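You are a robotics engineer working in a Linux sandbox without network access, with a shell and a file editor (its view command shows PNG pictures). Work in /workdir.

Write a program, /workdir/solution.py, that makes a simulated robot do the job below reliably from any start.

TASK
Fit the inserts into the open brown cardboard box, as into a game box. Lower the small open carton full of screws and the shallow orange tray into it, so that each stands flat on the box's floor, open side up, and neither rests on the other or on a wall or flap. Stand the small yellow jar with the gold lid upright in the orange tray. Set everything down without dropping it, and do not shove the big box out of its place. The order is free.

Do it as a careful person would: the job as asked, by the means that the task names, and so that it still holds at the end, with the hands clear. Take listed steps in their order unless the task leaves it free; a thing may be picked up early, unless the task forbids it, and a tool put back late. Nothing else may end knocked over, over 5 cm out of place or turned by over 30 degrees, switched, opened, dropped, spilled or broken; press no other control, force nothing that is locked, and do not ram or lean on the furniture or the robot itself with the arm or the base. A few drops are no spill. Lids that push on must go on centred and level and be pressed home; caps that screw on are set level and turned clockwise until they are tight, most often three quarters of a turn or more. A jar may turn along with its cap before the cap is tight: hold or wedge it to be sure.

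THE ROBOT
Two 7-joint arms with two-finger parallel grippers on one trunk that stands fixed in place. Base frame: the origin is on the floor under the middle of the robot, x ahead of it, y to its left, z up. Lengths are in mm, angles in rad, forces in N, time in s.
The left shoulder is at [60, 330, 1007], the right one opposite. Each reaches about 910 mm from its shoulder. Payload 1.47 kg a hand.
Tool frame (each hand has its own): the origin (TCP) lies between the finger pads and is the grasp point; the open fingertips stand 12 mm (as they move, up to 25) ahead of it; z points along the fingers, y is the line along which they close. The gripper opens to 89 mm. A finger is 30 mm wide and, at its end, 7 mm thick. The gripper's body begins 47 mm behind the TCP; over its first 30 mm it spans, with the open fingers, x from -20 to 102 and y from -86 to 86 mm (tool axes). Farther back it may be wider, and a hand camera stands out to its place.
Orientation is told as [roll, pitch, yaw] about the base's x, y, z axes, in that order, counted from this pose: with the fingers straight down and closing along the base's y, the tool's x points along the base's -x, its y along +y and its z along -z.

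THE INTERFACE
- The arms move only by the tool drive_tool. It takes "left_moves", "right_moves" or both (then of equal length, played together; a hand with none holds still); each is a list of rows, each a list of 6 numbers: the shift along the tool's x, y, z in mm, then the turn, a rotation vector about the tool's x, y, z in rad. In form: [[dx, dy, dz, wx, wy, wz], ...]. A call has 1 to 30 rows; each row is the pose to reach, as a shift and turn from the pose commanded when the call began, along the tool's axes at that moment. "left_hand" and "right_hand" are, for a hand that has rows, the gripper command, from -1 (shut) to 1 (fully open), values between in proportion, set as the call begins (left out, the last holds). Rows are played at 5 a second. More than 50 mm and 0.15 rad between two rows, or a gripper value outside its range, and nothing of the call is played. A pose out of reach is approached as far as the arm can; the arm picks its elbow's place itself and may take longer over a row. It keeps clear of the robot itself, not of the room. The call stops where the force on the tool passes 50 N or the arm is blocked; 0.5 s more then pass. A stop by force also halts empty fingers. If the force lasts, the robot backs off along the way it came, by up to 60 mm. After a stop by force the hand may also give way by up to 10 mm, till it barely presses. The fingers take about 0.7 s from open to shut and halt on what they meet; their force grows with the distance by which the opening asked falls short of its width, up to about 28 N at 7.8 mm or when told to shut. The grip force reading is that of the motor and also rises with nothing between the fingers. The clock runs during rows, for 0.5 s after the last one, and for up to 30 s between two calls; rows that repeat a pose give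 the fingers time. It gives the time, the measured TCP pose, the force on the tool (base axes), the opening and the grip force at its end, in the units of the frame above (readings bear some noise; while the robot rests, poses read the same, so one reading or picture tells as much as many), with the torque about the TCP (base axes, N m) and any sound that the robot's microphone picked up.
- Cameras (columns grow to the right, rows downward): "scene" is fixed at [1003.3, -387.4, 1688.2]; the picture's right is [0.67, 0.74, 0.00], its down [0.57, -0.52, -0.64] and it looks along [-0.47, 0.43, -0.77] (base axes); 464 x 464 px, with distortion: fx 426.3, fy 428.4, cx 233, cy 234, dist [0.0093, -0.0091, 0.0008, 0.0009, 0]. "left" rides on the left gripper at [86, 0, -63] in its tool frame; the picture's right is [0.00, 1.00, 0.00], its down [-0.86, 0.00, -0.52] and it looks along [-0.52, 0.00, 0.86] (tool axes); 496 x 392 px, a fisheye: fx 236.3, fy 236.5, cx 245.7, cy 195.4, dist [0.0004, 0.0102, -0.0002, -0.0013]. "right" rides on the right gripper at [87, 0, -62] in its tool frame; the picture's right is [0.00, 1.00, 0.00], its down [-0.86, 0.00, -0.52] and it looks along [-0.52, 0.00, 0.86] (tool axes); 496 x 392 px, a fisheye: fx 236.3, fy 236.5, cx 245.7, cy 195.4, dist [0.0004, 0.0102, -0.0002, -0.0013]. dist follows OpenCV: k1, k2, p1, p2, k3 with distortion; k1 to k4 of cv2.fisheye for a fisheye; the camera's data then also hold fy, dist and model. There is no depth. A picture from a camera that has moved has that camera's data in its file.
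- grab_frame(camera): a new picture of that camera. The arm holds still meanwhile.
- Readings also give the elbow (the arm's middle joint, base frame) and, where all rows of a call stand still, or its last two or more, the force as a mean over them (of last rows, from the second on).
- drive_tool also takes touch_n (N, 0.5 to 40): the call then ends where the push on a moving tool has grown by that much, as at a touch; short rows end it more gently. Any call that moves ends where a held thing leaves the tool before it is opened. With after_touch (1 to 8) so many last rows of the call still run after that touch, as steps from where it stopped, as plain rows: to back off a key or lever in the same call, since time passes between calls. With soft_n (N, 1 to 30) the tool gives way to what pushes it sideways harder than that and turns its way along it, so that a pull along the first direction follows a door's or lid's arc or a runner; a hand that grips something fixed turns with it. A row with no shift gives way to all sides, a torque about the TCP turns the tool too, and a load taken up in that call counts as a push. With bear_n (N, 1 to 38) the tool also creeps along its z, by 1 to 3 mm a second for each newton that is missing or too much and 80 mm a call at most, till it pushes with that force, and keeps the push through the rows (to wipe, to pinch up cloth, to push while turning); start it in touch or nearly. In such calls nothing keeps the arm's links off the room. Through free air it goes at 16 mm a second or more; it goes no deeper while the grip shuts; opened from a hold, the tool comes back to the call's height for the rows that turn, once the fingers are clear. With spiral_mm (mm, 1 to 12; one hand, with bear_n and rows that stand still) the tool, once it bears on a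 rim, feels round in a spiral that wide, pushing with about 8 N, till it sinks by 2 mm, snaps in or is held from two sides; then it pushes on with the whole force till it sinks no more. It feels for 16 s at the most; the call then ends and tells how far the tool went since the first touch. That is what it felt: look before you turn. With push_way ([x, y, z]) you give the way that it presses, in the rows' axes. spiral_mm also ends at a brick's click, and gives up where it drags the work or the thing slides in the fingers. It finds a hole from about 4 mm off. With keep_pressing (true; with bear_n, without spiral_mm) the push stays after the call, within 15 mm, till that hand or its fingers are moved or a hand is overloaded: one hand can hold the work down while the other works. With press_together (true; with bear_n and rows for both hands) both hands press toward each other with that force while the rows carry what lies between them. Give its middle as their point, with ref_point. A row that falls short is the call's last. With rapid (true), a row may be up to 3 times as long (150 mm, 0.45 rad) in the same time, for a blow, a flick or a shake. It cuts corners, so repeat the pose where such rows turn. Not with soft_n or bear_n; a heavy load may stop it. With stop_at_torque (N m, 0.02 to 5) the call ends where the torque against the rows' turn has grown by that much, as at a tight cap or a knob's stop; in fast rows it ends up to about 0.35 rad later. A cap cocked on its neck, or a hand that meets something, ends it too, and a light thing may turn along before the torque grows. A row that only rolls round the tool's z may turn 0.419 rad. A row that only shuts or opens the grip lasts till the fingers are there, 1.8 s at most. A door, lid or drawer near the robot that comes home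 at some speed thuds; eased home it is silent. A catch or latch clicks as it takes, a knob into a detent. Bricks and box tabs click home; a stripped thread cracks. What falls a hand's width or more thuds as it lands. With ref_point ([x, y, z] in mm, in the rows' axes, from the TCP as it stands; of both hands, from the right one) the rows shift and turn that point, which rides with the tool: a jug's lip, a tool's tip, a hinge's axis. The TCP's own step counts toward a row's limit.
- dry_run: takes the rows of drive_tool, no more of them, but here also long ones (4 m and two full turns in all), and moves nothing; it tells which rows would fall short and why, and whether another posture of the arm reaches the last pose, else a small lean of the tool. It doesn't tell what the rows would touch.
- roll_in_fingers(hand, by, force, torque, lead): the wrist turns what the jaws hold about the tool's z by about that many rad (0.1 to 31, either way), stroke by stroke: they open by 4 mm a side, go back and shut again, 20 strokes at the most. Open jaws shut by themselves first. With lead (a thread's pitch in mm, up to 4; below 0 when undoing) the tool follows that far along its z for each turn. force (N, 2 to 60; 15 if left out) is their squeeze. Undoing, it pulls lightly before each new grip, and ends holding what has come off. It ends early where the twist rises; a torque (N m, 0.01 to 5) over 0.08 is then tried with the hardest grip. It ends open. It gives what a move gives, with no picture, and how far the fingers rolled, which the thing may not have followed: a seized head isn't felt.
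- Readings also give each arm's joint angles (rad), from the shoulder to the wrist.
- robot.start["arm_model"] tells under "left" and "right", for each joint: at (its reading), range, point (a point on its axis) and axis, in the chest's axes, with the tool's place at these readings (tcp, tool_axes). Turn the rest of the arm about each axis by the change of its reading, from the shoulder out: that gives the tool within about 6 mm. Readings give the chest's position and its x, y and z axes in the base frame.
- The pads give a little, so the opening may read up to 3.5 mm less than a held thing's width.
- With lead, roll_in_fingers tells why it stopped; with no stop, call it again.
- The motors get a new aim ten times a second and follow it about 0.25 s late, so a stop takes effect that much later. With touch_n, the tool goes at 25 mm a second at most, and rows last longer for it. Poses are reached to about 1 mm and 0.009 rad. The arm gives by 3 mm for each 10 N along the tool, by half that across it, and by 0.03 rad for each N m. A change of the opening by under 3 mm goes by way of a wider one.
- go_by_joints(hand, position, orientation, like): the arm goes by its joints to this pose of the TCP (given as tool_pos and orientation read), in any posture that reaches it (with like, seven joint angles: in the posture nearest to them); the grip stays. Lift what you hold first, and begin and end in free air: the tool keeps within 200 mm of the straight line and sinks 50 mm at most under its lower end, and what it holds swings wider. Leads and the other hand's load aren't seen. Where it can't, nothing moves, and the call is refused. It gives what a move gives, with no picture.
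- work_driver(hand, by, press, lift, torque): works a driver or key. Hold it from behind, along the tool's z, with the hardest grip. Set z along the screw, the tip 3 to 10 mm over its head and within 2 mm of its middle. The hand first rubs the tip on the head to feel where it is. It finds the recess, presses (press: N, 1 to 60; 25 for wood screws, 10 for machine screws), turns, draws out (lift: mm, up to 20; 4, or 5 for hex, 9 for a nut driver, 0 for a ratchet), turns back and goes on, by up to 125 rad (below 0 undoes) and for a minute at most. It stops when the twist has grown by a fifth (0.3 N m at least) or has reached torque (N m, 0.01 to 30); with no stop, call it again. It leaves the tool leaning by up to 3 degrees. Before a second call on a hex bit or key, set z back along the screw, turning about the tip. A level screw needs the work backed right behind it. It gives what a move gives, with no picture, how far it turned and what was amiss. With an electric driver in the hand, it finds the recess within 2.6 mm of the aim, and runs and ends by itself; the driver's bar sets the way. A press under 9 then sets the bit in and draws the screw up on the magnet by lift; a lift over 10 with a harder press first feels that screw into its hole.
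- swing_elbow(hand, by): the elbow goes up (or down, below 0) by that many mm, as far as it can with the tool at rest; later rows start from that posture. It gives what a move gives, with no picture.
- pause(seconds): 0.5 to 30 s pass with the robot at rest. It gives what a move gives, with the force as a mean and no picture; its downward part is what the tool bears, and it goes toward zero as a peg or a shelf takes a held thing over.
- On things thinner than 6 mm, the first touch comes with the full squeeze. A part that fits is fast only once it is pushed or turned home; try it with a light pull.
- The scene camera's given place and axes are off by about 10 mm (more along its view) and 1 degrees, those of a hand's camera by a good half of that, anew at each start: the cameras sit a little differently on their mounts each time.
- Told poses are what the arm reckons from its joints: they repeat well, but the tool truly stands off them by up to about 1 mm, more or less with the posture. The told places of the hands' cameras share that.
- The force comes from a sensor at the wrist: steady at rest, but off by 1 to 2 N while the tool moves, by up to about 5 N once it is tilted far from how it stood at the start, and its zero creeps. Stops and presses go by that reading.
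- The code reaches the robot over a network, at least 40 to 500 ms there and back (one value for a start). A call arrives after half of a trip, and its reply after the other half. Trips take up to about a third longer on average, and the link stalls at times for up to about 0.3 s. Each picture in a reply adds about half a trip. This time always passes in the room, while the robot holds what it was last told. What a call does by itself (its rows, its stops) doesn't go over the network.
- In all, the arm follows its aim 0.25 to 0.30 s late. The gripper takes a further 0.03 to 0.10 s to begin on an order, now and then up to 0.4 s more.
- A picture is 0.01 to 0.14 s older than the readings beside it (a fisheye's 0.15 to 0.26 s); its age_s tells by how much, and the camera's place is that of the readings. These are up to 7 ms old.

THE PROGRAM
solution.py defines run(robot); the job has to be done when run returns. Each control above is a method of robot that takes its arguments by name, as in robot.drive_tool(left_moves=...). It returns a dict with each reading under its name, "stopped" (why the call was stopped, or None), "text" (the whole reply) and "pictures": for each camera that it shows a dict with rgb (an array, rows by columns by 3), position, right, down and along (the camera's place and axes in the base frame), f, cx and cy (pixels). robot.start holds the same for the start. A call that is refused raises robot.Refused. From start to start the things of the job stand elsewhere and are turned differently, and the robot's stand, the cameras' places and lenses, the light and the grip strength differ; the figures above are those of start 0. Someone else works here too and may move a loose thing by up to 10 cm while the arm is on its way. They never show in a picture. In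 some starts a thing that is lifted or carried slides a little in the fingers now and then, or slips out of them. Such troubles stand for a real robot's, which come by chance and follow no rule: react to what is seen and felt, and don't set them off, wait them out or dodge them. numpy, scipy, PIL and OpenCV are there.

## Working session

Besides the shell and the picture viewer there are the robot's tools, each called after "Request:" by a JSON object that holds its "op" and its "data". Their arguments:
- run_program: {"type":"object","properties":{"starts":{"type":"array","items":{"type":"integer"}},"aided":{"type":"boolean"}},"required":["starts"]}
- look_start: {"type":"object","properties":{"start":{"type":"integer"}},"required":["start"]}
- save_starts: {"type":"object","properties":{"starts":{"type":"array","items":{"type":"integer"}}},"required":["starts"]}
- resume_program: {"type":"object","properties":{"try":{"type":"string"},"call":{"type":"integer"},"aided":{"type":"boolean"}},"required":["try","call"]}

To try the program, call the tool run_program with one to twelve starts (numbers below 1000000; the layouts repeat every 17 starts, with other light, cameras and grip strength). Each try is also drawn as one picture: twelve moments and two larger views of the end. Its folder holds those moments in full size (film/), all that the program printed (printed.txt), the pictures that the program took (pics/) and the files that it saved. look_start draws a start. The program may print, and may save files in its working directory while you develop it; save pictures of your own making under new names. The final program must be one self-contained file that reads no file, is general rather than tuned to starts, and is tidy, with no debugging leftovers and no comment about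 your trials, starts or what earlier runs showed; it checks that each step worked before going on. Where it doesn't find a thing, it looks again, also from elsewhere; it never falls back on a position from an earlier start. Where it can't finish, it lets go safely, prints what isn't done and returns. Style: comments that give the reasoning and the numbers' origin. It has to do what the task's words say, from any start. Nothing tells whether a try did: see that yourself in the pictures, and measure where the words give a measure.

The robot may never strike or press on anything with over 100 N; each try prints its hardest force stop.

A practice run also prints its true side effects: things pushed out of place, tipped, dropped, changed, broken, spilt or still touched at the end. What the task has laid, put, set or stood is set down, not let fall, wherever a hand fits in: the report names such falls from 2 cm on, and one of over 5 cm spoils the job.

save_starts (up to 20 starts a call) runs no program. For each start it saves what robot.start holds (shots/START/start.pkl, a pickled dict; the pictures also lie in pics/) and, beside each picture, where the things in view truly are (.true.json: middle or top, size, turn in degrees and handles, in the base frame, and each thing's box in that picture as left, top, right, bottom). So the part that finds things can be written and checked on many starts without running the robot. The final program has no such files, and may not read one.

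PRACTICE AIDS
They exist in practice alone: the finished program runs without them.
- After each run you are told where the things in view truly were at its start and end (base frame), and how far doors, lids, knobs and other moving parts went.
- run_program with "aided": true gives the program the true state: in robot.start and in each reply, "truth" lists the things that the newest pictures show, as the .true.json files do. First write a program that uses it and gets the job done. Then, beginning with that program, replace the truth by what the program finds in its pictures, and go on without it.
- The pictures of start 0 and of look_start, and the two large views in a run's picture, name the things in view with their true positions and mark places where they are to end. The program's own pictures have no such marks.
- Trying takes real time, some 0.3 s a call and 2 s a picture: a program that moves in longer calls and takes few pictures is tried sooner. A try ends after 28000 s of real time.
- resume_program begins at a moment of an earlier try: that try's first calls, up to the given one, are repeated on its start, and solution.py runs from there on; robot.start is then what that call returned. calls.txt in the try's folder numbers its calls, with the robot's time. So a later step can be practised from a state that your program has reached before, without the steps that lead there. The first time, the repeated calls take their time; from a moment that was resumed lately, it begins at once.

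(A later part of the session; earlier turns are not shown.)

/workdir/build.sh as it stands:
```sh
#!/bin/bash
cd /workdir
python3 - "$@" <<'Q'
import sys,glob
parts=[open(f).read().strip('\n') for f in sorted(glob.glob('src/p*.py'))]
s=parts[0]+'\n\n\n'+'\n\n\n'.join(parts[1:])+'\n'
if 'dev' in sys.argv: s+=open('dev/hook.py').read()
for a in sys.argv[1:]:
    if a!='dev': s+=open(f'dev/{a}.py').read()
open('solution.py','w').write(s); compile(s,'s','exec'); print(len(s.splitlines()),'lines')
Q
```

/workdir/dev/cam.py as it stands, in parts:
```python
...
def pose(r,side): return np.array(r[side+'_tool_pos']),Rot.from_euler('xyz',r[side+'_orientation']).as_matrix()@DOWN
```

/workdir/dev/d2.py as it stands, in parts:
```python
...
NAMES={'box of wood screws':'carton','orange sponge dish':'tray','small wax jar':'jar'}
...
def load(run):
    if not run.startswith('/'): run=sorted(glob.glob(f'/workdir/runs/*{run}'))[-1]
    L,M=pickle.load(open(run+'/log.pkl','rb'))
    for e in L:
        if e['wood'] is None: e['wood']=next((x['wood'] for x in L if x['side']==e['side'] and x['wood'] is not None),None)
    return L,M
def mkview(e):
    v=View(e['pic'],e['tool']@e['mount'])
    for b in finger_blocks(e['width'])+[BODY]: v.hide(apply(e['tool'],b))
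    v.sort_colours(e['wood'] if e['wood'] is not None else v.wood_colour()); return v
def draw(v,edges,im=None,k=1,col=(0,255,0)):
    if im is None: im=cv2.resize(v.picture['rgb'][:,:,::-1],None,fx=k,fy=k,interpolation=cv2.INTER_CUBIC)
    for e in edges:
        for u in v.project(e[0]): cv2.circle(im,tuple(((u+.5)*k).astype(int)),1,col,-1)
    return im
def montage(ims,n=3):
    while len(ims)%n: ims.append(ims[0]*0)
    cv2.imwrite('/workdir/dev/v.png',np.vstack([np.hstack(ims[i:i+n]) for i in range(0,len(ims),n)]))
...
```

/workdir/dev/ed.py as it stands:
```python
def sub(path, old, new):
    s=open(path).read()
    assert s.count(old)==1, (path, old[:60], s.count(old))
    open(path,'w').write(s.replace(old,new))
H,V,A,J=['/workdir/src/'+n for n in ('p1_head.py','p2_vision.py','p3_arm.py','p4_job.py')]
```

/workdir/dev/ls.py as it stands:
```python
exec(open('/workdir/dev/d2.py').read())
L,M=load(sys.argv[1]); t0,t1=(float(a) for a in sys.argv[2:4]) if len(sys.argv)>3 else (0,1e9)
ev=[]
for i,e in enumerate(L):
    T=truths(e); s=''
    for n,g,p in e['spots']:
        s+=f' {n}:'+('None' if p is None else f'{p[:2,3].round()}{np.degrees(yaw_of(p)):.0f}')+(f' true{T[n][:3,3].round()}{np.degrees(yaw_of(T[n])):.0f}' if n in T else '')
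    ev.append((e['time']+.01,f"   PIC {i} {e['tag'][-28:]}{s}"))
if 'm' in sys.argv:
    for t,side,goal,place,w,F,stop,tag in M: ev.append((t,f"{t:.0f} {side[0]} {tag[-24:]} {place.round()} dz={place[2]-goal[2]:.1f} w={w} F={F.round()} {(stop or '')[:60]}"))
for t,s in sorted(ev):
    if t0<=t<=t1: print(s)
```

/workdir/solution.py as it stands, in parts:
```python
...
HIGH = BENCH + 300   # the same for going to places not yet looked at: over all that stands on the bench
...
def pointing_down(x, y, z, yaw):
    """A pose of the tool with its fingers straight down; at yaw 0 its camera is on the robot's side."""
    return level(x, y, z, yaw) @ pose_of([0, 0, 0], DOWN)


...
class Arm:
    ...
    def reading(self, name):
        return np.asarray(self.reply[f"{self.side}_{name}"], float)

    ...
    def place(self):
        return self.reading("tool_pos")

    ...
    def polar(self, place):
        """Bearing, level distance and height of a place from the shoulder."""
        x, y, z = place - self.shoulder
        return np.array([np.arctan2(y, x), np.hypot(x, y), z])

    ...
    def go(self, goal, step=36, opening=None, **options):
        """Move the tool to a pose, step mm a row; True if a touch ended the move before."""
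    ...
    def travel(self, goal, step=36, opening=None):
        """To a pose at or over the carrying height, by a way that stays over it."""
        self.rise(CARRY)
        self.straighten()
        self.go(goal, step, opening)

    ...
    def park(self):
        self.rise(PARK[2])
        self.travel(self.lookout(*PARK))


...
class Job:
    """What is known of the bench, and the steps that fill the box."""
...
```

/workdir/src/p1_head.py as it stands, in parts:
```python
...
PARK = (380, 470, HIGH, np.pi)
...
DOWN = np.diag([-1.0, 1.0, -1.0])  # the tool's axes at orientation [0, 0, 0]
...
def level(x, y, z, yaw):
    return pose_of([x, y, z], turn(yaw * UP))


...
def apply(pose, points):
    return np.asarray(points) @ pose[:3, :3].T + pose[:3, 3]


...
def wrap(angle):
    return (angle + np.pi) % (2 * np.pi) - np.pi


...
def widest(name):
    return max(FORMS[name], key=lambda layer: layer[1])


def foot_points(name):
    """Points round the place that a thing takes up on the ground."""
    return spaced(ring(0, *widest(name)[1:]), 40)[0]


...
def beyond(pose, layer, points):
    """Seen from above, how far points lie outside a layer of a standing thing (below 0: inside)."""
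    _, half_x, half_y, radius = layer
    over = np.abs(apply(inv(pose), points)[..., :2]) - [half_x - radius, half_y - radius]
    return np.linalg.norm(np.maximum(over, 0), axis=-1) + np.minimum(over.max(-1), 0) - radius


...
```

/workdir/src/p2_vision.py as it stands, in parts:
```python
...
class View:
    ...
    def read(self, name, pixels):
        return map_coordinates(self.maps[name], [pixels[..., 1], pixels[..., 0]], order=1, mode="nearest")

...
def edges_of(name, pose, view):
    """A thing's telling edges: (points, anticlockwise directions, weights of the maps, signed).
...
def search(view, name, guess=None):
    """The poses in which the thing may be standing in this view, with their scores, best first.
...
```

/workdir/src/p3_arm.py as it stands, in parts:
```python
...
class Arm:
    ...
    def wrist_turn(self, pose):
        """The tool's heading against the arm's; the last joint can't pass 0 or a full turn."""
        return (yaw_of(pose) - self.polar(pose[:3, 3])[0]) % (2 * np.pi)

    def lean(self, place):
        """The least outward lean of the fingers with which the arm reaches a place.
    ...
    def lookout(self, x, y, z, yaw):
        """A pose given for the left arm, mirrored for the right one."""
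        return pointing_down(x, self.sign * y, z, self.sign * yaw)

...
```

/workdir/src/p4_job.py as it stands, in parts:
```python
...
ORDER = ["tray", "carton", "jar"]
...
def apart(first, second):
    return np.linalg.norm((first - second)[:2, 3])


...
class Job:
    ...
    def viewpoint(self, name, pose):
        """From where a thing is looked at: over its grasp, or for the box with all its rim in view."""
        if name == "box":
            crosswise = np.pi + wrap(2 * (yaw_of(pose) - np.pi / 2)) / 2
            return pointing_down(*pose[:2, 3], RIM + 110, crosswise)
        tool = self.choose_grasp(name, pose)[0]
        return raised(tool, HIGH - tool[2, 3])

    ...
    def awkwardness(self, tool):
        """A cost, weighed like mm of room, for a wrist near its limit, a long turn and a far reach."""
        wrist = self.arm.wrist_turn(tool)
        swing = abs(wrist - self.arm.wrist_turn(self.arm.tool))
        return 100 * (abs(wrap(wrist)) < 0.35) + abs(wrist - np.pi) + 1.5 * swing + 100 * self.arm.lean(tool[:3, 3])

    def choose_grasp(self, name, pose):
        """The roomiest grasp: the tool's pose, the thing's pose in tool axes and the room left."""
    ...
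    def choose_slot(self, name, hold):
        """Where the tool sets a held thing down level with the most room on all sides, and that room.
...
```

Request:
{"op": "run_program", "data": {"starts": [120,121,122,123,124,125,126,127,128,129,130,131], "aided": true}}

```text
start 120: the program ran to its end; ended at 260 s after 114 calls; force stops 0; side effects: none; picture: runs/017_start120/film.png
truly, at the start (base frame, mm): box of wood screws middle [707.0, 536.0, 876.0], turned -23.0 degrees; orange sponge dish middle [521.0, -222.0, 861.0], turned 35.0 degrees; small wax jar middle [550.0, -360.0, 885.0], turned -90.0 degrees; orange sponge dish top [521.0, -222.0, 853.0], turned 35.0 degrees; open cardboard box middle [553.0, 111.0, 930.0], turned 99.0 degrees; wax jar lid middle [550.0, -360.0, 918.0], turned -90.0 degrees
truly, at the end (base frame, mm): box of wood screws middle [529.0, 131.0, 882.0], turned 9.0 degrees; carton top [551.0, 109.0, 856.0], turned 99.0 degrees; orange sponge dish middle [546.0, 42.0, 867.0], turned 9.0 degrees; small wax jar middle [562.0, 52.0, 895.0], turned -14.0 degrees; orange sponge dish top [546.0, 42.0, 859.0], turned 9.0 degrees
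truly, parts that move: nail slides from 0 (shut) to 26 (open) mm: 0 at the start, 0 to 0 on the way, 0 at the end; red wire's sleeve slides from -45 (shut) to 45 (open) mm: 0 at the start, 0 to 0 on the way, 0 at the end; blue wire's sleeve slides from -45 (shut) to 45 (open) mm: 0 at the start, 0 to 0 on the way, 0 at the end
INJECT ('tray', 'low') /workdir/runs/017_start120
tray: it slipped out of the fingers
Done: carton and tray stand in the box, the jar in the tray.

start 121: the program ran to its end; ended at 266 s after 119 calls; force stops 0; side effects: none; picture: runs/017_start121/film.png
truly, at the start (base frame, mm): box of wood screws middle [465.0, 442.0, 876.0], turned -89.0 degrees; carton top [300.0, 50.0, 856.0], turned -90.0 degrees; orange sponge dish middle [254.0, -216.0, 861.0], turned 150.0 degrees; small wax jar middle [250.0, -410.0, 885.0], turned -90.0 degrees; orange sponge dish top [254.0, -216.0, 853.0], turned 150.0 degrees; open cardboard box middle [297.0, 48.0, 930.0], turned -90.0 degrees; pine block middle [520.0, 160.0, 885.0], turned -94.0 degrees; brass hub cover middle [455.0, -10.0, 877.0], turned -89.0 degrees; wax jar lid middle [250.0, -410.0, 918.0], turned -90.0 degrees; lamp arm middle [458.0, -183.0, 862.0], turned -89.0 degrees; cross screwdriver middle [640.0, 110.0, 865.0], turned -78.0 degrees; knurled brass nut middle [440.0, -420.0, 859.0], turned -90.0 degrees; solid wire splice middle [566.0, -290.0, 854.0], turned -82.0 degrees; red wire's sleeve middle [566.0, -290.0, 854.0], slid to 0.0 (shut -45.0, open 45.0); patched board middle [620.0, -100.0, 859.0], turned -84.0 degrees; solid wire splice middle [611.0, -300.0, 854.0], turned -95.0 degrees
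truly, at the end (base frame, mm): box of wood screws middle [278.0, 76.0, 882.0], turned 180.0 degrees; carton top [300.0, 50.0, 856.0], turned -90.0 degrees; orange sponge dish middle [285.0, -15.0, 867.0], turned 180.0 degrees; small wax jar middle [304.0, -9.0, 895.0], turned 0.0 degrees; orange sponge dish top [285.0, -15.0, 859.0], turned 180.0 degrees; knurled brass nut middle [440.0, -420.0, 859.0], turned -90.0 degrees; brass hub cover middle [450.0, -505.0, 856.0], turned -90.0 degrees; phone middle [510.0, -628.0, 854.0], turned -115.0 degrees; red wire's sleeve middle [566.0, -290.0, 854.0], slid to 0.0 (shut -45.0, open 45.0); solid wire splice middle [566.0, -290.0, 854.0], turned -82.0 degrees; washer middle [640.0, -410.0, 851.0], turned -90.0 degrees; nail middle [520.0, 160.0, 932.0], slid to 0.0 (shut 0.0, open 26.0); blue wire's sleeve middle [611.0, -300.0, 854.0], slid to 0.0 (shut -45.0, open 45.0); solid wire splice middle [611.0, -300.0, 854.0], turned -95.0 degrees; charging plug middle [591.0, -666.0, 855.0], turned -115.0 degrees; lamp arm middle [458.0, -183.0, 862.0], turned -89.0 degrees
truly, parts that move: red wire's sleeve slides from -45 (shut) to 45 (open) mm: 0 at the start, 0 to 0 on the way, 0 at the end; blue wire's sleeve slides from -45 (shut) to 45 (open) mm: 0 at the start, 0 to 0 on the way, 0 at the end; nail slides from 0 (shut) to 26 (open) mm: 0 at the start, 0 to 0 on the way, 0 at the end
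INJECT ('carton', 'low') /workdir/runs/017_start121
carton: it slipped out of the fingers
Done: carton and tray stand in the box, the jar in the tray.

start 122: the program ran to its end; ended at 300 s after 128 calls; force stops 0; side effects: none; picture: runs/017_start122/film.png
truly, at the start (base frame, mm): box of wood screws middle [241.0, 460.0, 876.0], turned 9.0 degrees; carton top [263.0, 43.0, 856.0], turned -97.0 degrees; orange sponge dish middle [298.0, -298.0, 861.0], turned -136.0 degrees; small wax jar middle [250.0, -410.0, 885.0], turned -90.0 degrees; orange sponge dish top [298.0, -298.0, 853.0], turned -136.0 degrees; nail middle [520.0, 160.0, 932.0], slid to 0.0 (shut 0.0, open 26.0); pine block middle [520.0, 160.0, 885.0], turned -94.0 degrees; knurled brass nut middle [440.0, -420.0, 859.0], turned -90.0 degrees; brass hub cover middle [455.0, -10.0, 877.0], turned -89.0 degrees; brass hub cover middle [450.0, -505.0, 856.0], turned -90.0 degrees; wax jar lid middle [250.0, -410.0, 918.0], turned -90.0 degrees; red wire's sleeve middle [566.0, -290.0, 854.0], slid to 0.0 (shut -45.0, open 45.0); solid wire splice middle [566.0, -290.0, 854.0], turned -82.0 degrees; open cardboard box middle [260.0, 41.0, 930.0], turned -97.0 degrees; cross screwdriver middle [640.0, 110.0, 865.0], turned -78.0 degrees; blue wire's sleeve middle [611.0, -300.0, 854.0], slid to 0.0 (shut -45.0, open 45.0)
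truly, at the end (base frame, mm): box of wood screws middle [242.0, 71.0, 882.0], turned -7.0 degrees; carton top [263.0, 43.0, 856.0], turned -97.0 degrees; orange sponge dish middle [240.0, -19.0, 867.0], turned -7.0 degrees; small wax jar middle [257.0, -14.0, 895.0], turned 83.0 degrees; orange sponge dish top [240.0, -19.0, 859.0], turned -7.0 degrees; knurled brass nut middle [440.0, -420.0, 859.0], turned -90.0 degrees; brass hub cover middle [450.0, -505.0, 856.0], turned -90.0 degrees; phone middle [510.0, -628.0, 854.0], turned -115.0 degrees; red wire's sleeve middle [566.0, -290.0, 854.0], slid to 0.0 (shut -45.0, open 45.0); solid wire splice middle [566.0, -290.0, 854.0], turned -82.0 degrees; washer middle [640.0, -410.0, 851.0], turned -90.0 degrees; nail middle [520.0, 160.0, 932.0], slid to 0.0 (shut 0.0, open 26.0); charging plug middle [591.0, -666.0, 855.0], turned -115.0 degrees; blue wire's sleeve middle [611.0, -300.0, 854.0], slid to 0.0 (shut -45.0, open 45.0); solid wire splice middle [611.0, -300.0, 854.0], turned -95.0 degrees; lamp arm middle [458.0, -183.0, 862.0], turned -89.0 degrees
truly, parts that move: nail slides from 0 (shut) to 26 (open) mm: 0 at the start, 0 to 0 on the way, 0 at the end; red wire's sleeve slides from -45 (shut) to 45 (open) mm: 0 at the start, 0 to 0 on the way, 0 at the end; blue wire's sleeve slides from -45 (shut) to 45 (open) mm: 0 at the start, 0 to 0 on the way, 0 at the end; top middle small parts cabinet drawer slides from 0 (shut) to 109 (open) mm: 0 at the start, 0 to 0 on the way, 0 at the end
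INJECT ('jar', 'low') /workdir/runs/017_start122
tray: it has been moved
jar: it slipped out of the fingers
Done: carton and tray stand in the box, the jar in the tray.

start 123: the program ran to its end; ended at 247 s after 105 calls; force stops 0; side effects: none; picture: runs/017_start123/film.png
truly, at the start (base frame, mm): box of wood screws middle [683.0, 556.0, 876.0], turned -171.0 degrees; carton top [600.0, 100.0, 856.0], turned -90.0 degrees; orange sponge dish middle [592.0, -235.0, 861.0], turned 153.0 degrees; small wax jar middle [550.0, -360.0, 885.0], turned -90.0 degrees; orange sponge dish top [592.0, -235.0, 853.0], turned 153.0 degrees; open cardboard box middle [597.0, 98.0, 930.0], turned -90.0 degrees; wax jar lid middle [550.0, -360.0, 918.0], turned -90.0 degrees
truly, at the end (base frame, mm): box of wood screws middle [583.0, 125.0, 882.0], turned 180.0 degrees; carton top [600.0, 100.0, 856.0], turned -90.0 degrees; orange sponge dish middle [585.0, 36.0, 867.0], turned 180.0 degrees; small wax jar middle [600.0, 42.0, 895.0], turned -22.0 degrees; orange sponge dish top [585.0, 36.0, 859.0], turned 180.0 degrees
truly, parts that move: nail slides from 0 (shut) to 26 (open) mm: 0 at the start, 0 to 0 on the way, 0 at the end; red wire's sleeve slides from -45 (shut) to 45 (open) mm: 0 at the start, 0 to 0 on the way, 0 at the end; blue wire's sleeve slides from -45 (shut) to 45 (open) mm: 0 at the start, 0 to 0 on the way, 0 at the end
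INJECT ('tray', 'high') /workdir/runs/017_start123
tray: it slipped out of the fingers
Done: carton and tray stand in the box, the jar in the tray.

start 124: the program ran to its end; ended at 303 s after 120 calls; force stops 0; side effects: none; picture: runs/017_start124/film.png
truly, at the start (base frame, mm): box of wood screws middle [589.0, 298.0, 876.0], turned -132.0 degrees; carton top [600.0, 50.0, 856.0], turned -90.0 degrees; orange sponge dish middle [642.0, -257.0, 861.0], turned -81.0 degrees; small wax jar middle [550.0, -410.0, 885.0], turned -90.0 degrees; orange sponge dish top [642.0, -257.0, 853.0], turned -81.0 degrees; open cardboard box middle [597.0, 48.0, 930.0], turned -90.0 degrees; wax jar lid middle [550.0, -410.0, 918.0], turned -90.0 degrees
truly, at the end (base frame, mm): box of wood screws middle [577.0, 75.0, 882.0], turned -180.0 degrees; carton top [600.0, 50.0, 856.0], turned -90.0 degrees; orange sponge dish middle [585.0, -14.0, 867.0], turned -180.0 degrees; small wax jar middle [602.0, -9.0, 895.0], turned 0.0 degrees; orange sponge dish top [585.0, -14.0, 859.0], turned -180.0 degrees
truly, parts that move: nail slides from 0 (shut) to 26 (open) mm: 0 at the start, 0 to 0 on the way, 0 at the end; red wire's sleeve slides from -45 (shut) to 45 (open) mm: 0 at the start, 0 to 0 on the way, 0 at the end; blue wire's sleeve slides from -45 (shut) to 45 (open) mm: 0 at the start, 0 to 0 on the way, 0 at the end
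INJECT ('carton', 'high') /workdir/runs/017_start124
tray: it has been moved
carton: it slipped out of the fingers
Done: carton and tray stand in the box, the jar in the tray.

start 125: the program ran to its end; ended at 238 s after 106 calls; force stops 0; side effects: none; picture: runs/017_start125/film.png
truly, at the start (base frame, mm): box of wood screws middle [697.0, 441.0, 876.0], turned -30.0 degrees; orange sponge dish middle [612.0, -263.0, 861.0], turned -45.0 degrees; small wax jar middle [550.0, -410.0, 885.0], turned -90.0 degrees; orange sponge dish top [612.0, -263.0, 853.0], turned -45.0 degrees; open cardboard box middle [584.0, 121.0, 930.0], turned 90.0 degrees; wax jar lid middle [550.0, -410.0, 918.0], turned -90.0 degrees
truly, at the end (base frame, mm): box of wood screws middle [558.0, 146.0, 882.0], turned 0.0 degrees; carton top [581.0, 119.0, 856.0], turned 90.0 degrees; orange sponge dish middle [566.0, 55.0, 867.0], turned 0.0 degrees; small wax jar middle [582.0, 63.0, 895.0], turned 45.0 degrees; orange sponge dish top [566.0, 55.0, 859.0], turned 0.0 degrees
truly, parts that move: red wire's sleeve slides from -45 (shut) to 45 (open) mm: 0 at the start, 0 to 0 on the way, 0 at the end; blue wire's sleeve slides from -45 (shut) to 45 (open) mm: 0 at the start, 0 to 0 on the way, 0 at the end; nail slides from 0 (shut) to 26 (open) mm: 0 at the start, 0 to 0 on the way, 0 at the end
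INJECT ('jar', 'high') /workdir/runs/017_start125
jar: it slipped out of the fingers
Done: carton and tray stand in the box, the jar in the tray.

start 126: the program ran to its end; ended at 194 s after 89 calls; force stops 0; side effects: none; picture: runs/017_start126/film.png
truly, at the start (base frame, mm): box of wood screws middle [630.0, 362.0, 876.0], turned -126.0 degrees; orange sponge dish middle [537.0, -314.0, 861.0], turned -3.0 degrees; small wax jar middle [550.0, -410.0, 885.0], turned -90.0 degrees; orange sponge dish top [537.0, -314.0, 853.0], turned -3.0 degrees; wax jar lid middle [550.0, -410.0, 918.0], turned -90.0 degrees; open cardboard box middle [597.0, 48.0, 930.0], turned -90.0 degrees
truly, at the end (base frame, mm): box of wood screws middle [575.0, 76.0, 882.0], turned 180.0 degrees; carton top [600.0, 50.0, 856.0], turned -90.0 degrees; orange sponge dish middle [585.0, -11.0, 867.0], turned 0.0 degrees; small wax jar middle [602.0, -8.0, 895.0], turned 0.0 degrees; orange sponge dish top [585.0, -11.0, 859.0], turned 0.0 degrees
truly, parts that move: nail slides from 0 (shut) to 26 (open) mm: 0 at the start, 0 to 0 on the way, 0 at the end; red wire's sleeve slides from -45 (shut) to 45 (open) mm: 0 at the start, 0 to 0 on the way, 0 at the end; blue wire's sleeve slides from -45 (shut) to 45 (open) mm: 0 at the start, 0 to 0 on the way, 0 at the end
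INJECT ('tray', 'inbox') /workdir/runs/017_start126
tray: it slipped out of the fingers
Done: carton and tray stand in the box, the jar in the tray.

start 127: the program ran to its end; ended at 203 s after 89 calls; force stops 0; side effects: screw box was dropped, not set down; box of wood screws was let fall 7 cm into its place; picture: runs/017_start127/film.png
truly, at the start (base frame, mm): box of wood screws middle [759.0, 401.0, 876.0], turned 126.0 degrees; carton top [558.0, 32.0, 856.0], turned 88.0 degrees; orange sponge dish middle [518.0, -195.0, 861.0], turned 85.0 degrees; small wax jar middle [550.0, -460.0, 885.0], turned -90.0 degrees; orange sponge dish top [518.0, -195.0, 853.0], turned 85.0 degrees; open cardboard box middle [561.0, 34.0, 930.0], turned 88.0 degrees; wax jar lid middle [550.0, -460.0, 918.0], turned -90.0 degrees
truly, at the end (base frame, mm): box of wood screws middle [539.0, 57.0, 882.0], turned 176.0 degrees; carton top [558.0, 32.0, 856.0], turned 88.0 degrees; orange sponge dish middle [539.0, -32.0, 867.0], turned 177.0 degrees; small wax jar middle [555.0, -23.0, 895.0], turned -2.0 degrees; orange sponge dish top [539.0, -32.0, 859.0], turned 177.0 degrees
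truly, parts that move: red wire's sleeve slides from -45 (shut) to 45 (open) mm: 0 at the start, 0 to 0 on the way, 0 at the end; blue wire's sleeve slides from -45 (shut) to 45 (open) mm: 0 at the start, 0 to 0 on the way, 0 at the end; nail slides from 0 (shut) to 26 (open) mm: 0 at the start, 0 to 0 on the way, 0 at the end
INJECT ('carton', 'inbox') /workdir/runs/017_start127
carton: it slipped out of the fingers
Done: carton and tray stand in the box, the jar in the tray.

start 128: the program ran to its end; ended at 824 s after 445 calls; force stops 0; side effects: wax jar tipped; picture: runs/017_start128/film.png
truly, at the start (base frame, mm): box of wood screws middle [236.0, 412.0, 876.0], turned 81.0 degrees; carton top [305.0, 26.0, 856.0], turned -91.0 degrees; orange sponge dish middle [255.0, -278.0, 861.0], turned 125.0 degrees; small wax jar middle [300.0, -460.0, 885.0], turned -90.0 degrees; orange sponge dish top [255.0, -278.0, 853.0], turned 125.0 degrees; nail middle [570.0, 110.0, 932.0], slid to 0.0 (shut 0.0, open 26.0); pine block middle [570.0, 110.0, 885.0], turned -94.0 degrees; open cardboard box middle [302.0, 24.0, 930.0], turned -91.0 degrees; brass hub cover middle [505.0, -60.0, 877.0], turned -89.0 degrees; wax jar lid middle [300.0, -460.0, 918.0], turned -90.0 degrees; cross screwdriver middle [690.0, 60.0, 865.0], turned -78.0 degrees; lamp arm middle [508.0, -233.0, 862.0], turned -89.0 degrees; knurled brass nut middle [490.0, -470.0, 859.0], turned -90.0 degrees; solid wire splice middle [616.0, -340.0, 854.0], turned -82.0 degrees; red wire's sleeve middle [616.0, -340.0, 854.0], slid to 0.0 (shut -45.0, open 45.0); patched board middle [670.0, -150.0, 859.0], turned -84.0 degrees
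truly, at the end (base frame, mm): box of wood screws middle [283.0, 51.0, 882.0], turned -1.0 degrees; carton top [305.0, 26.0, 856.0], turned -91.0 degrees; orange sponge dish middle [287.0, -40.0, 867.0], turned 179.0 degrees; small wax jar middle [260.0, -50.0, 891.0], turned 2.0 degrees; knurled brass nut middle [490.0, -470.0, 859.0], turned -90.0 degrees; brass hub cover middle [500.0, -555.0, 856.0], turned -90.0 degrees; red wire's sleeve middle [616.0, -340.0, 854.0], slid to 0.0 (shut -45.0, open 45.0); solid wire splice middle [616.0, -340.0, 854.0], turned -82.0 degrees; lamp arm middle [508.0, -233.0, 862.0], turned -89.0 degrees; phone middle [560.0, -678.0, 854.0], turned -115.0 degrees; blue wire's sleeve middle [661.0, -350.0, 854.0], slid to 0.0 (shut -45.0, open 45.0); solid wire splice middle [661.0, -350.0, 854.0], turned -95.0 degrees; washer middle [690.0, -460.0, 851.0], turned -90.0 degrees
truly, parts that move: nail slides from 0 (shut) to 26 (open) mm: 0 at the start, 0 to 0 on the way, 0 at the end; red wire's sleeve slides from -45 (shut) to 45 (open) mm: 0 at the start, 0 to 0 on the way, 0 at the end; blue wire's sleeve slides from -45 (shut) to 45 (open) mm: 0 at the start, 0 to 0 on the way, 0 at the end; top right small parts cabinet drawer slides from 0 (shut) to 109 (open) mm: 0 at the start, 0 to 0 on the way, 0 at the end; top middle small parts cabinet drawer slides from 0 (shut) to 109 (open) mm: 0 at the start, 0 to 0 on the way, 0 at the end; top left small parts cabinet drawer slides from 0 (shut) to 109 (open) mm: 0 at the start, 0 to 0 on the way, 0 at the end; tester switch turns from -10 (shut) to 10 (open) degrees: -10 at the start, -10 to -10 on the way, -10 at the end; middle right small parts cabinet drawer slides from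 0 (shut) to 109 (open) mm: 0 at the start, 0 to 0 on the way, 0 at the end
INJECT ('jar', 'inbox') /workdir/runs/017_start128
jar: it slipped out of the fingers
jar: the jar is nowhere to be seen
jar: it isn't seen where it was
jar: the jar is nowhere to be seen
jar: the jar is nowhere to be seen
jar: it isn't seen where it was
Not done: the jar isn't seen standing in the box

start 129: the program ran to its end; ended at 203 s after 89 calls; force stops 0; side effects: soap tray was dropped, not set down; picture: runs/017_start129/film.png
truly, at the start (base frame, mm): box of wood screws middle [731.0, 426.0, 876.0], turned -110.0 degrees; orange sponge dish middle [554.0, -374.0, 861.0], turned 175.0 degrees; small wax jar middle [550.0, -460.0, 885.0], turned -90.0 degrees; orange sponge dish top [554.0, -374.0, 853.0], turned 175.0 degrees; wax jar lid middle [550.0, -460.0, 918.0], turned -90.0 degrees; open cardboard box middle [597.0, -2.0, 930.0], turned -90.0 degrees; lamp arm middle [758.0, -233.0, 862.0], turned -89.0 degrees
truly, at the end (base frame, mm): box of wood screws middle [577.0, 30.0, 882.0], turned -180.0 degrees; carton top [600.0, 0.0, 856.0], turned -90.0 degrees; orange sponge dish middle [585.0, -57.0, 867.0], turned -179.0 degrees; small wax jar middle [601.0, -55.0, 895.0], turned 0.0 degrees; orange sponge dish top [585.0, -57.0, 859.0], turned -179.0 degrees
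truly, parts that move: nail slides from 0 (shut) to 26 (open) mm: 0 at the start, 0 to 0 on the way, 0 at the end; red wire's sleeve slides from -45 (shut) to 45 (open) mm: 0 at the start, 0 to 0 on the way, 0 at the end; blue wire's sleeve slides from -45 (shut) to 45 (open) mm: 0 at the start, 0 to 0 on the way, 0 at the end
INJECT ('tray', 'overbox') /workdir/runs/017_start129
tray: it slipped out of the fingers
Done: carton and tray stand in the box, the jar in the tray.

start 130: the program ran to its end; ended at 237 s after 104 calls; force stops 0; side effects: screw box was dropped, not set down; box of wood screws was let fall 18 cm into its place; picture: runs/017_start130/film.png
truly, at the start (base frame, mm): box of wood screws middle [643.0, 452.0, 876.0], turned -169.0 degrees; orange sponge dish middle [596.0, -232.0, 861.0], turned -50.0 degrees; small wax jar middle [550.0, -410.0, 885.0], turned -90.0 degrees; orange sponge dish top [596.0, -232.0, 853.0], turned -50.0 degrees; open cardboard box middle [597.0, 48.0, 930.0], turned -90.0 degrees; wax jar lid middle [550.0, -410.0, 918.0], turned -90.0 degrees
truly, at the end (base frame, mm): box of wood screws middle [580.0, 76.0, 882.0], turned 177.0 degrees; carton top [600.0, 50.0, 856.0], turned -90.0 degrees; orange sponge dish middle [583.0, -15.0, 867.0], turned 0.0 degrees; small wax jar middle [601.0, -8.0, 895.0], turned 0.0 degrees; orange sponge dish top [583.0, -15.0, 859.0], turned 0.0 degrees
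truly, parts that move: nail slides from 0 (shut) to 26 (open) mm: 0 at the start, 0 to 0 on the way, 0 at the end; red wire's sleeve slides from -45 (shut) to 45 (open) mm: 0 at the start, 0 to 0 on the way, 0 at the end; blue wire's sleeve slides from -45 (shut) to 45 (open) mm: 0 at the start, 0 to 0 on the way, 0 at the end
INJECT ('carton', 'overbox') /workdir/runs/017_start130
tray: it has been moved
carton: it slipped out of the fingers
Done: carton and tray stand in the box, the jar in the tray.

start 131: the program ran to its end; ended at 232 s after 96 calls; force stops 0; side effects: wax jar tipped; wax jar was dropped, not set down; picture: runs/017_start131/film.png
truly, at the start (base frame, mm): box of wood screws middle [644.0, 460.0, 876.0], turned -47.0 degrees; carton top [600.0, 50.0, 856.0], turned -90.0 degrees; orange sponge dish middle [524.0, -264.0, 861.0], turned 10.0 degrees; small wax jar middle [550.0, -410.0, 885.0], turned -90.0 degrees; orange sponge dish top [524.0, -264.0, 853.0], turned 10.0 degrees; open cardboard box middle [597.0, 48.0, 930.0], turned -90.0 degrees; wax jar lid middle [550.0, -410.0, 918.0], turned -90.0 degrees
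truly, at the end (base frame, mm): box of wood screws middle [578.0, 77.0, 882.0], turned 0.0 degrees; carton top [600.0, 50.0, 856.0], turned -90.0 degrees; orange sponge dish middle [585.0, -15.0, 867.0], turned -1.0 degrees; small wax jar middle [623.0, -4.0, 892.0], turned -30.0 degrees; orange sponge dish top [585.0, -15.0, 859.0], turned -1.0 degrees
truly, parts that move: nail slides from 0 (shut) to 26 (open) mm: 0 at the start, 0 to 0 on the way, 0 at the end; red wire's sleeve slides from -45 (shut) to 45 (open) mm: 0 at the start, 0 to 0 on the way, 0 at the end; blue wire's sleeve slides from -45 (shut) to 45 (open) mm: 0 at the start, 0 to 0 on the way, 0 at the end
INJECT ('jar', 'overbox') /workdir/runs/017_start131
jar: it slipped out of the fingers
jar: there is no room for the hand beside it
jar: there is no room for the hand beside it
jar: there is no room for the hand beside it
jar: there is no room for the hand beside it
jar: there is no room for the hand beside it
Not done: the jar isn't standing in the tray
```

```bash
cd /workdir && cat > dev/probe.py <<'P'

def run(robot):
    job = Job(robot)
    for arm in job.arms: arm.park()
    arm = job.arms[0]
    for bearing in (0.0, 0.7, -0.6):
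        for yaw in (np.pi, 1.2, 5.0):
            out = []
            for d in (180, 150, 125, 100):
                p = arm.shoulder[:2] + d * np.array([np.cos(bearing), np.sin(bearing)])
                try:
                    arm.travel(pointing_down(*p, HIGH, yaw + bearing))
                    arm.go(pointing_down(*p, 881, yaw + bearing), 20)
                    out.append(f"{d}:ok F{np.linalg.norm(arm.reading('wrist_force')):.0f}")
                except Trouble as t:
                    out.append(f"{d}:{arm.polar(arm.place)[1]:.0f}/{arm.place[2]:.0f} {str(t)[:40]}")
                    break
            print(bearing, yaw, out, arm.reading("joint angles"))
            try: arm.park()
            except Trouble as t: print("park", t)
P
./build.sh probe; cp solution.py dev/probe_full.py
```

```text
1153 lines
```

Request:
{"op": "run_program", "data": {"starts": [0], "aided": true}}

```text
start 0: the program ran to its end; ended at 341 s after 133 calls; force stops 0; side effects: none; picture: runs/018_start0/film.png
truly, at the start (base frame, mm): box of wood screws middle [675.0, 423.0, 876.0], turned -135.0 degrees; orange sponge dish middle [605.0, -302.0, 861.0], turned 170.0 degrees; small wax jar middle [550.0, -410.0, 885.0], turned -90.0 degrees; orange sponge dish top [605.0, -302.0, 853.0], turned 170.0 degrees; open cardboard box middle [549.0, 73.0, 930.0], turned 85.0 degrees; wax jar lid middle [550.0, -410.0, 918.0], turned -90.0 degrees; brass hub cover middle [755.0, -10.0, 877.0], turned -89.0 degrees
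truly, at the end (base frame, mm): box of wood screws middle [675.0, 423.0, 876.0], turned -135.0 degrees; orange sponge dish middle [605.0, -302.0, 861.0], turned 170.0 degrees; small wax jar middle [550.0, -410.0, 885.0], turned -90.0 degrees; orange sponge dish top [605.0, -302.0, 853.0], turned 170.0 degrees; wax jar lid middle [550.0, -410.0, 918.0], turned -90.0 degrees
0.0 3.141592653589793 ['180:ok F0', '150:ok F0', '125:ok F0', "100:100/970 the right arm doesn't reach [ 160. -330."] [-0.246 -1.569  0.099  2.896  0.108  1.812 -0.22 ]
0.0 1.2 ['180:ok F0', '150:ok F1', "125:125/995 the right arm doesn't reach [ 185. -330."] [-0.087 -1.379  0.04   2.8    0.04   1.724  1.869]
0.0 5.0 ['180:ok F1', '150:ok F1', "125:125/998 the right arm doesn't reach [ 185. -330."] [-0.387 -1.41   0.175  2.784  0.176  1.761 -2.176]
0.7 3.141592653589793 ['180:ok F1', '150:ok F1', '125:ok F1', "100:101/971 the right arm doesn't reach [ 136. -266."] [ 0.45  -1.564  0.11   2.894  0.112  1.81  -0.223]
0.7 1.2 ['180:ok F1', '150:ok F1', "125:124/996 the right arm doesn't reach [ 155. -249."] [ 0.593 -1.389  0.045  2.8    0.051  1.73   1.855]
0.7 5.0 ['180:ok F1', '150:ok F1', "125:125/1000 the right arm doesn't reach [ 155. -249."] [ 0.333 -1.405  0.168  2.779  0.164  1.761 -2.168]
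-0.6 3.141592653589793 ['180:ok F1', '150:ok F1', '125:ok F1', "100:100/971 the right arm doesn't reach [ 142. -386."] [-0.853 -1.566  0.108  2.892  0.112  1.815 -0.225]
-0.6 1.2 ['180:ok F0', '150:ok F1', "125:125/995 the right arm doesn't reach [ 163. -401."] [-0.686 -1.384  0.037  2.8    0.042  1.726  1.869]
-0.6 5.0 ['180:ok F1', '150:ok F0', "125:125/996 the right arm doesn't reach [ 163. -401."] [-1.061 -1.421  0.213  2.787  0.208  1.772 -2.248]
```

```bash
cd /workdir && cat > dev/mc.py <<'P'
exec(open('/workdir/dev/d2.py').read())
from multiprocessing import Pool
class R: start=pickle.load(open('/workdir/shots/0/start.pkl','rb'))
def setpose(arm,pose):
    arm.reply=dict(arm.reply); arm.reply[arm.side+'_tool_pos']=pose[:3,3]; arm.reply[arm.side+'_orientation']=Rotation.from_matrix(pose[:3,:3]@DOWN).as_euler('xyz')
def one(seed):
    r=np.random.default_rng(seed)
    off=np.array([r.choice([0,0,0,0,-250,-300,-150]),r.choice([-50,0,50])]); J=np.array([550,-410])+off
    job=Job(R)
    jit=r.random()<0.5
    job.box=level(*(J+[50,460]+jit*np.array([r.uniform(-60,0),r.uniform(-70,70)])),850,-np.pi/2+jit*r.uniform(-.2,.2))
    jar=level(*J,850,0)
    def gap(n,p): return beyond(job.box,(0,143,113,30),apply(p,foot_points(n))).min()
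    while True:
        tray=level(*(J+[r.uniform(-60,150),r.uniform(20,300)]),850,r.uniform(-np.pi,np.pi))
        if gap('tray',tray)>MING and beyond(jar,widest('jar'),apply(tray,foot_points('tray'))).min()>MING and apart(jar,tray)>50: break
    while True:
        carton=level(*(J+[r.uniform(-65,220),r.uniform(660,930)]),850,r.uniform(-np.pi,np.pi))
        if gap('carton',carton)>19: break
    job.outside=dict(tray=tray,carton=carton,jar=jar); out={}
    for n in ORDER:
        job.arm=min(job.arms,key=lambda a:a.polar(job.outside[n][:3,3])[1]); setpose(job.arm,job.arm.lookout(*PARK))
        tool,hold,room=job.choose_grasp(n,job.outside[n])
        setpose(job.arm,job.viewpoint('box',job.box))
        slot,room2=job.choose_slot(n,hold)
        out[n]=(room,room2,job.arm.lean(tool[:3,3]),job.arm.lean(slot[:3,3]),job.arm.polar(tool[:3,3])[1],hold[0,3],hold[1,3],gap(n,job.outside[n]))
        job.outside.pop(n); job.inside[n]=slot@hold
    return out
MING=5
if __name__=='__main__':
    with Pool(2) as P: Rr=P.map(one,range(int(sys.argv[1])))
    for n in ORDER:
        a=np.array([x[n] for x in Rr])
        print(n,'room<0',(a[:,0]<0).mean(),'<4',(a[:,0]<4).mean(),'slot<5',(a[:,1]<5).mean(),'min',a[:,1].min().round(1),'lean max',a[:,2].max(),a[:,3].max(),'near',(a[:,4]<150).mean(),'x',np.unique(a[:,5],return_counts=True))
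        print(a[(a[:,0]<2)|(a[:,1]<5)][:12])
P
python3 - <<'P'
exec(open('/workdir/dev/ed.py').read())
sub(J,'''        """A cost, weighed like mm of room, for a wrist near its limit, a long turn and a far reach."""
        wrist = self.arm.wrist_turn(tool)
        swing = abs(wrist - self.arm.wrist_turn(self.arm.tool))
        return 100 * (abs(wrap(wrist)) < 0.35) + abs(wrist - np.pi) + 1.5 * swing + 100 * self.arm.lean(tool[:3, 3])
''','''        """A cost, weighed like mm of room, for a wrist near its limit, a long turn and a far or cramped reach."""
        wrist = self.arm.wrist_turn(tool)
        swing = abs(wrist - self.arm.wrist_turn(self.arm.tool))
        # The open hand needs 150 mm from the shoulder's axis to get past its housing.
        reach = 100 * self.arm.lean(tool[:3, 3]) + 2 * max(160 - self.arm.polar(tool[:3, 3])[1], 0)
        return 100 * (abs(wrap(wrist)) < 0.35) + abs(wrist - np.pi) + 1.5 * swing + reach
''')
P
time OMP_NUM_THREADS=1 python3 dev/mc.py 600
```

```text
tray room<0 0.0 <4 0.0 slot<5 0.0 min 9.0 lean max 0.025 0.0 near 0.0016666666666666668 x (array([12., 30., 45.]), array([596,   2,   2]))
[]
carton room<0 0.008333333333333333 <4 0.015 slot<5 0.0 min 8.5 lean max 0.14 0.0 near 0.01 x (array([ 4., 14.]), array([590,  10]))
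[[ -3.21   8.5    0.     0.   430.53   4.     0.    29.88]
 [  0.14   8.5    0.     0.   380.89   4.     0.    38.24]
 [ -8.92   8.5    0.     0.   627.78   4.     0.    32.73]
 [ -7.08   8.5    0.     0.   247.61   4.     0.    29.54]
 [  0.6    9.     0.02   0.   703.2   14.     0.    34.37]
 [ -9.18   8.5    0.     0.   604.32   4.     0.    23.76]
 [ -4.22   8.5    0.     0.   364.13   4.     0.    35.75]]
jar room<0 0.0 <4 0.0 slot<5 0.0 min 8.0 lean max 0.0 0.18 near 0.0 x (array([0.]), array([600]))
[]
real	4m13.796s
user	7m2.494s
sys	1m7.411s
```

```bash
cd /workdir && python3 - <<'P'
exec(open('/workdir/dev/d2.py').read())
import json
things={}
for run in glob.glob('runs/017_*')+glob.glob('runs/015_*'):
    L,M=load('/workdir/'+run)
    J=[x['centre'] for x in L[0]['truth'] if x['name']=='small wax jar']
    if not J: continue
    J=np.array(J[0])[:2]
    for e in L:
        for x in e['truth'] or []:
            if 'centre' in x and x['name'] not in NAMES and 'box' not in x['name'] and 'jar' not in x['name']:
                p=(np.array(x['centre'][:2])-J).round(-1)
                things[(x['name'],*p)]=(x.get('size'),x.get('foot_top_z'),x.get('yaw'))
for k,v in sorted(things.items(),key=lambda kv:kv[0][2]): print(k[0],int(k[1]),int(k[2]),v)
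L,M=load('017_start121'); ims=[e['pic']['rgb'][:,:,::-1].copy() for e in L[:4]]
montage([cv2.resize(i,None,fx=1.5,fy=1.5) for i in (ims[1],ims[3])],2)
P
```

```text
heat gun 270 -490 ([209.0, 234.0, 80.0], [824.0, 939.0], -98.0)
flask cap 520 -330 ([62.0, 62.0, 55.0], [1064.0, 1119.0], -90.0)
charging plug 340 -260 ([11.0, 20.0, 6.0], [851.0, 858.0], -115.0)
white charging cable 480 -230 (None, None, None)
phone 260 -220 ([74.0, 156.0, 9.0], [850.0, 859.0], -115.0)
brass hub cover 200 -100 ([88.0, 88.0, 12.0], [850.0, 862.0], -90.0)
knurled brass nut 190 -10 ([28.0, 28.0, 19.0], [850.0, 869.0], -90.0)
washer 390 0 ([24.0, 24.0, 3.0], [850.0, 853.0], -90.0)
tester switch 540 20 (None, None, None)
light bulb 540 100 ([60.0, 60.0, 105.0], [888.0, 993.0], -90.0)
solid wire splice 360 110 ([160.0, 4.0, 4.0], [851.0, 856.0], -95.0)
blue wire's sleeve 360 110 (None, None, None)
solid wire splice 320 120 ([160.0, 4.0, 4.0], [851.0, 856.0], -82.0)
red wire's sleeve 320 120 (None, None, None)
nut 430 190 ([19.0, 16.0, 8.0], [850.0, 858.0], -90.0)
lamp arm 210 230 ([426.0, 80.0, 24.0], [850.0, 874.0], -89.0)
steel parts dish 540 300 ([150.0, 146.0, 42.0], [850.0, 892.0], -90.0)
patched board 370 310 ([140.0, 90.0, 18.0], [850.0, 868.0], -84.0)
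brass hub cover 200 400 ([88.0, 88.0, 12.0], [870.0, 883.0], -89.0)
top right small parts cabinet drawer 580 440 (None, None, None)
washer 590 440 ([24.0, 24.0, 3.0], [1016.0, 1019.0], -90.0)
cross screwdriver 390 520 ([204.0, 34.0, 31.0], [850.0, 881.0], -78.0)
top middle small parts cabinet drawer 580 520 (None, None, None)
nut 590 520 ([19.0, 16.0, 8.0], [1016.0, 1024.0], -90.0)
nail 270 570 (None, None, None)
pine block 270 570 ([200.0, 90.0, 70.0], [850.0, 920.0], -94.0)
top left small parts cabinet drawer 580 600 (None, None, None)
wing nut 590 600 ([38.0, 12.0, 19.0], [1016.0, 1035.0], -90.0)
```

View /workdir/dev/v.png

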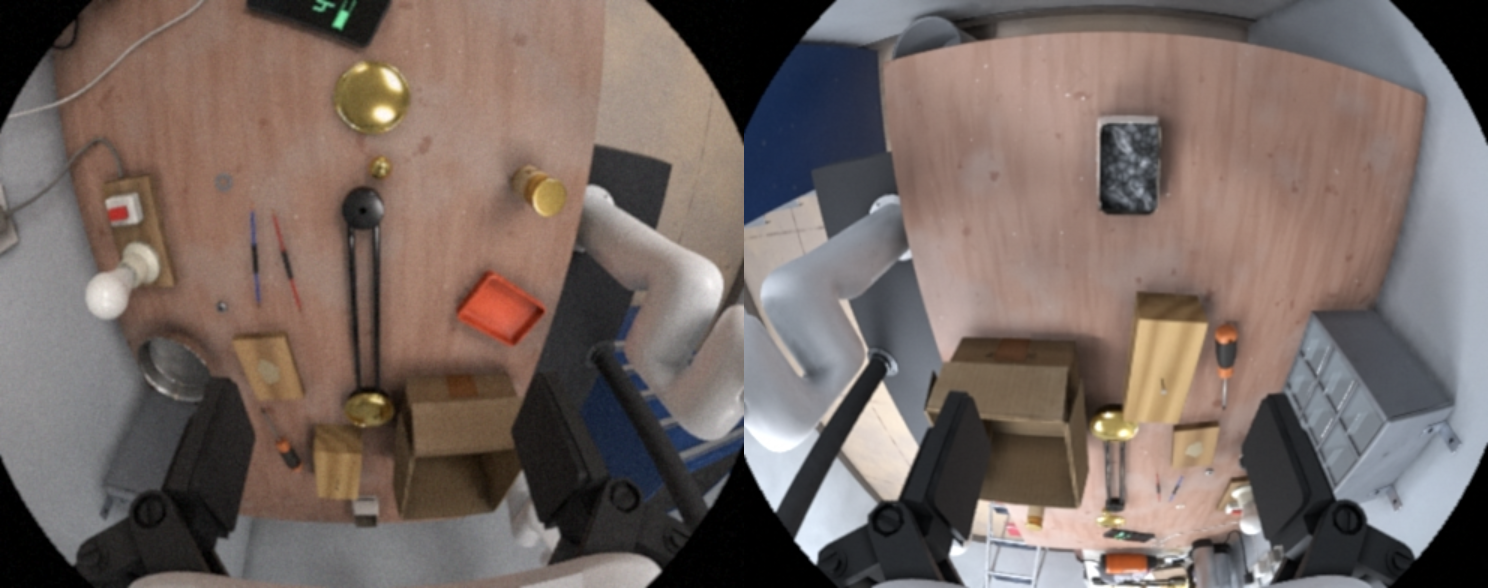

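```bash
cd /workdir && python3 dev/ls.py 017_start128 190 900 | grep -v "jar:None" | grep "jar:" | cut -c1-150; python3 - <<'P'
exec(open('/workdir/dev/d2.py').read())
L,M=load('017_start128'); ims=[]; seen=[]
for i,e in enumerate(L):
    if e['time']<200: continue
    for n,g,p in e['spots']:
        if n=='jar' and 'find' in e['tag']:
            v=mkview(e); f=search(v,n,g)[0]
            if not any(apart(g,o)<30 for o in seen) or p is not None: print(i,g[:2,3].round(),f[0][:2,3].round(),np.array(f[1:]),p is not None)
            seen.append(g)
            if p is not None and len(ims)<3: ims.append(draw(v,edges_of(n,p,v),k=1))
montage(ims,3)
P
```

```text
   PIC 52 insert/pick/find/look jar:[530. -54.]-0 true[260. -50. 856.]2
   PIC 63 insert/pick/find/look jar:[515. -46.]-0 true[260. -50. 856.]2
   PIC 64 insert/pick/find/look jar:[514. -42.]-0 true[260. -50. 856.]2
   PIC 67 insert/pick/find/look jar:[523. -48.]-0 true[260. -50. 856.]2
   PIC 73 insert/pick/find/look jar:[530. -54.]-0 true[260. -50. 856.]2
   PIC 120 insert/pick/find/look jar:[519. -41.]-0 true[260. -50. 856.]2
   PIC 129 insert/pick/find/look jar:[515. -47.]-0 true[260. -50. 856.]2
   PIC 130 insert/pick/find/look jar:[518. -41.]-0 true[260. -50. 856.]2
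22 [ 301. -461.] [ 325. -436.] [0. 0.] False
24 [504. -13.] [592.  24.] [0.43 0.15] False
26 [ 510. -114.] [530. -65.] [0.55 0.52] False
30 [483. -55.] [509. -42.] [0.59 0.11] False
34 [ 528. -541.] [ 527. -553.] [0.42 0.43] False
39 [ 481. -571.] [ 510. -582.] [0.55 0.4 ] False
41 [531. -58.] [526. -76.] [0.54 0.38] False
52 [501. -11.] [530. -54.] [0.65 0.48] True
63 [479. -77.] [515. -46.] [0.66 0.24] True
64 [515. -46.] [514. -42.] [0.68 0.17] True
67 [514. -42.] [523. -48.] [0.74 0.31] True
73 [501. -13.] [530. -54.] [0.68 0.57] True
97 [ 500. -462.] [ 516. -540.] [0.45 0.35] False
120 [496. -81.] [519. -41.] [0.62 0.24] True
129 [479. -76.] [515. -47.] [0.71 0.27] True
130 [515. -47.] [511. -45.] [0.51 0.3 ] True
```

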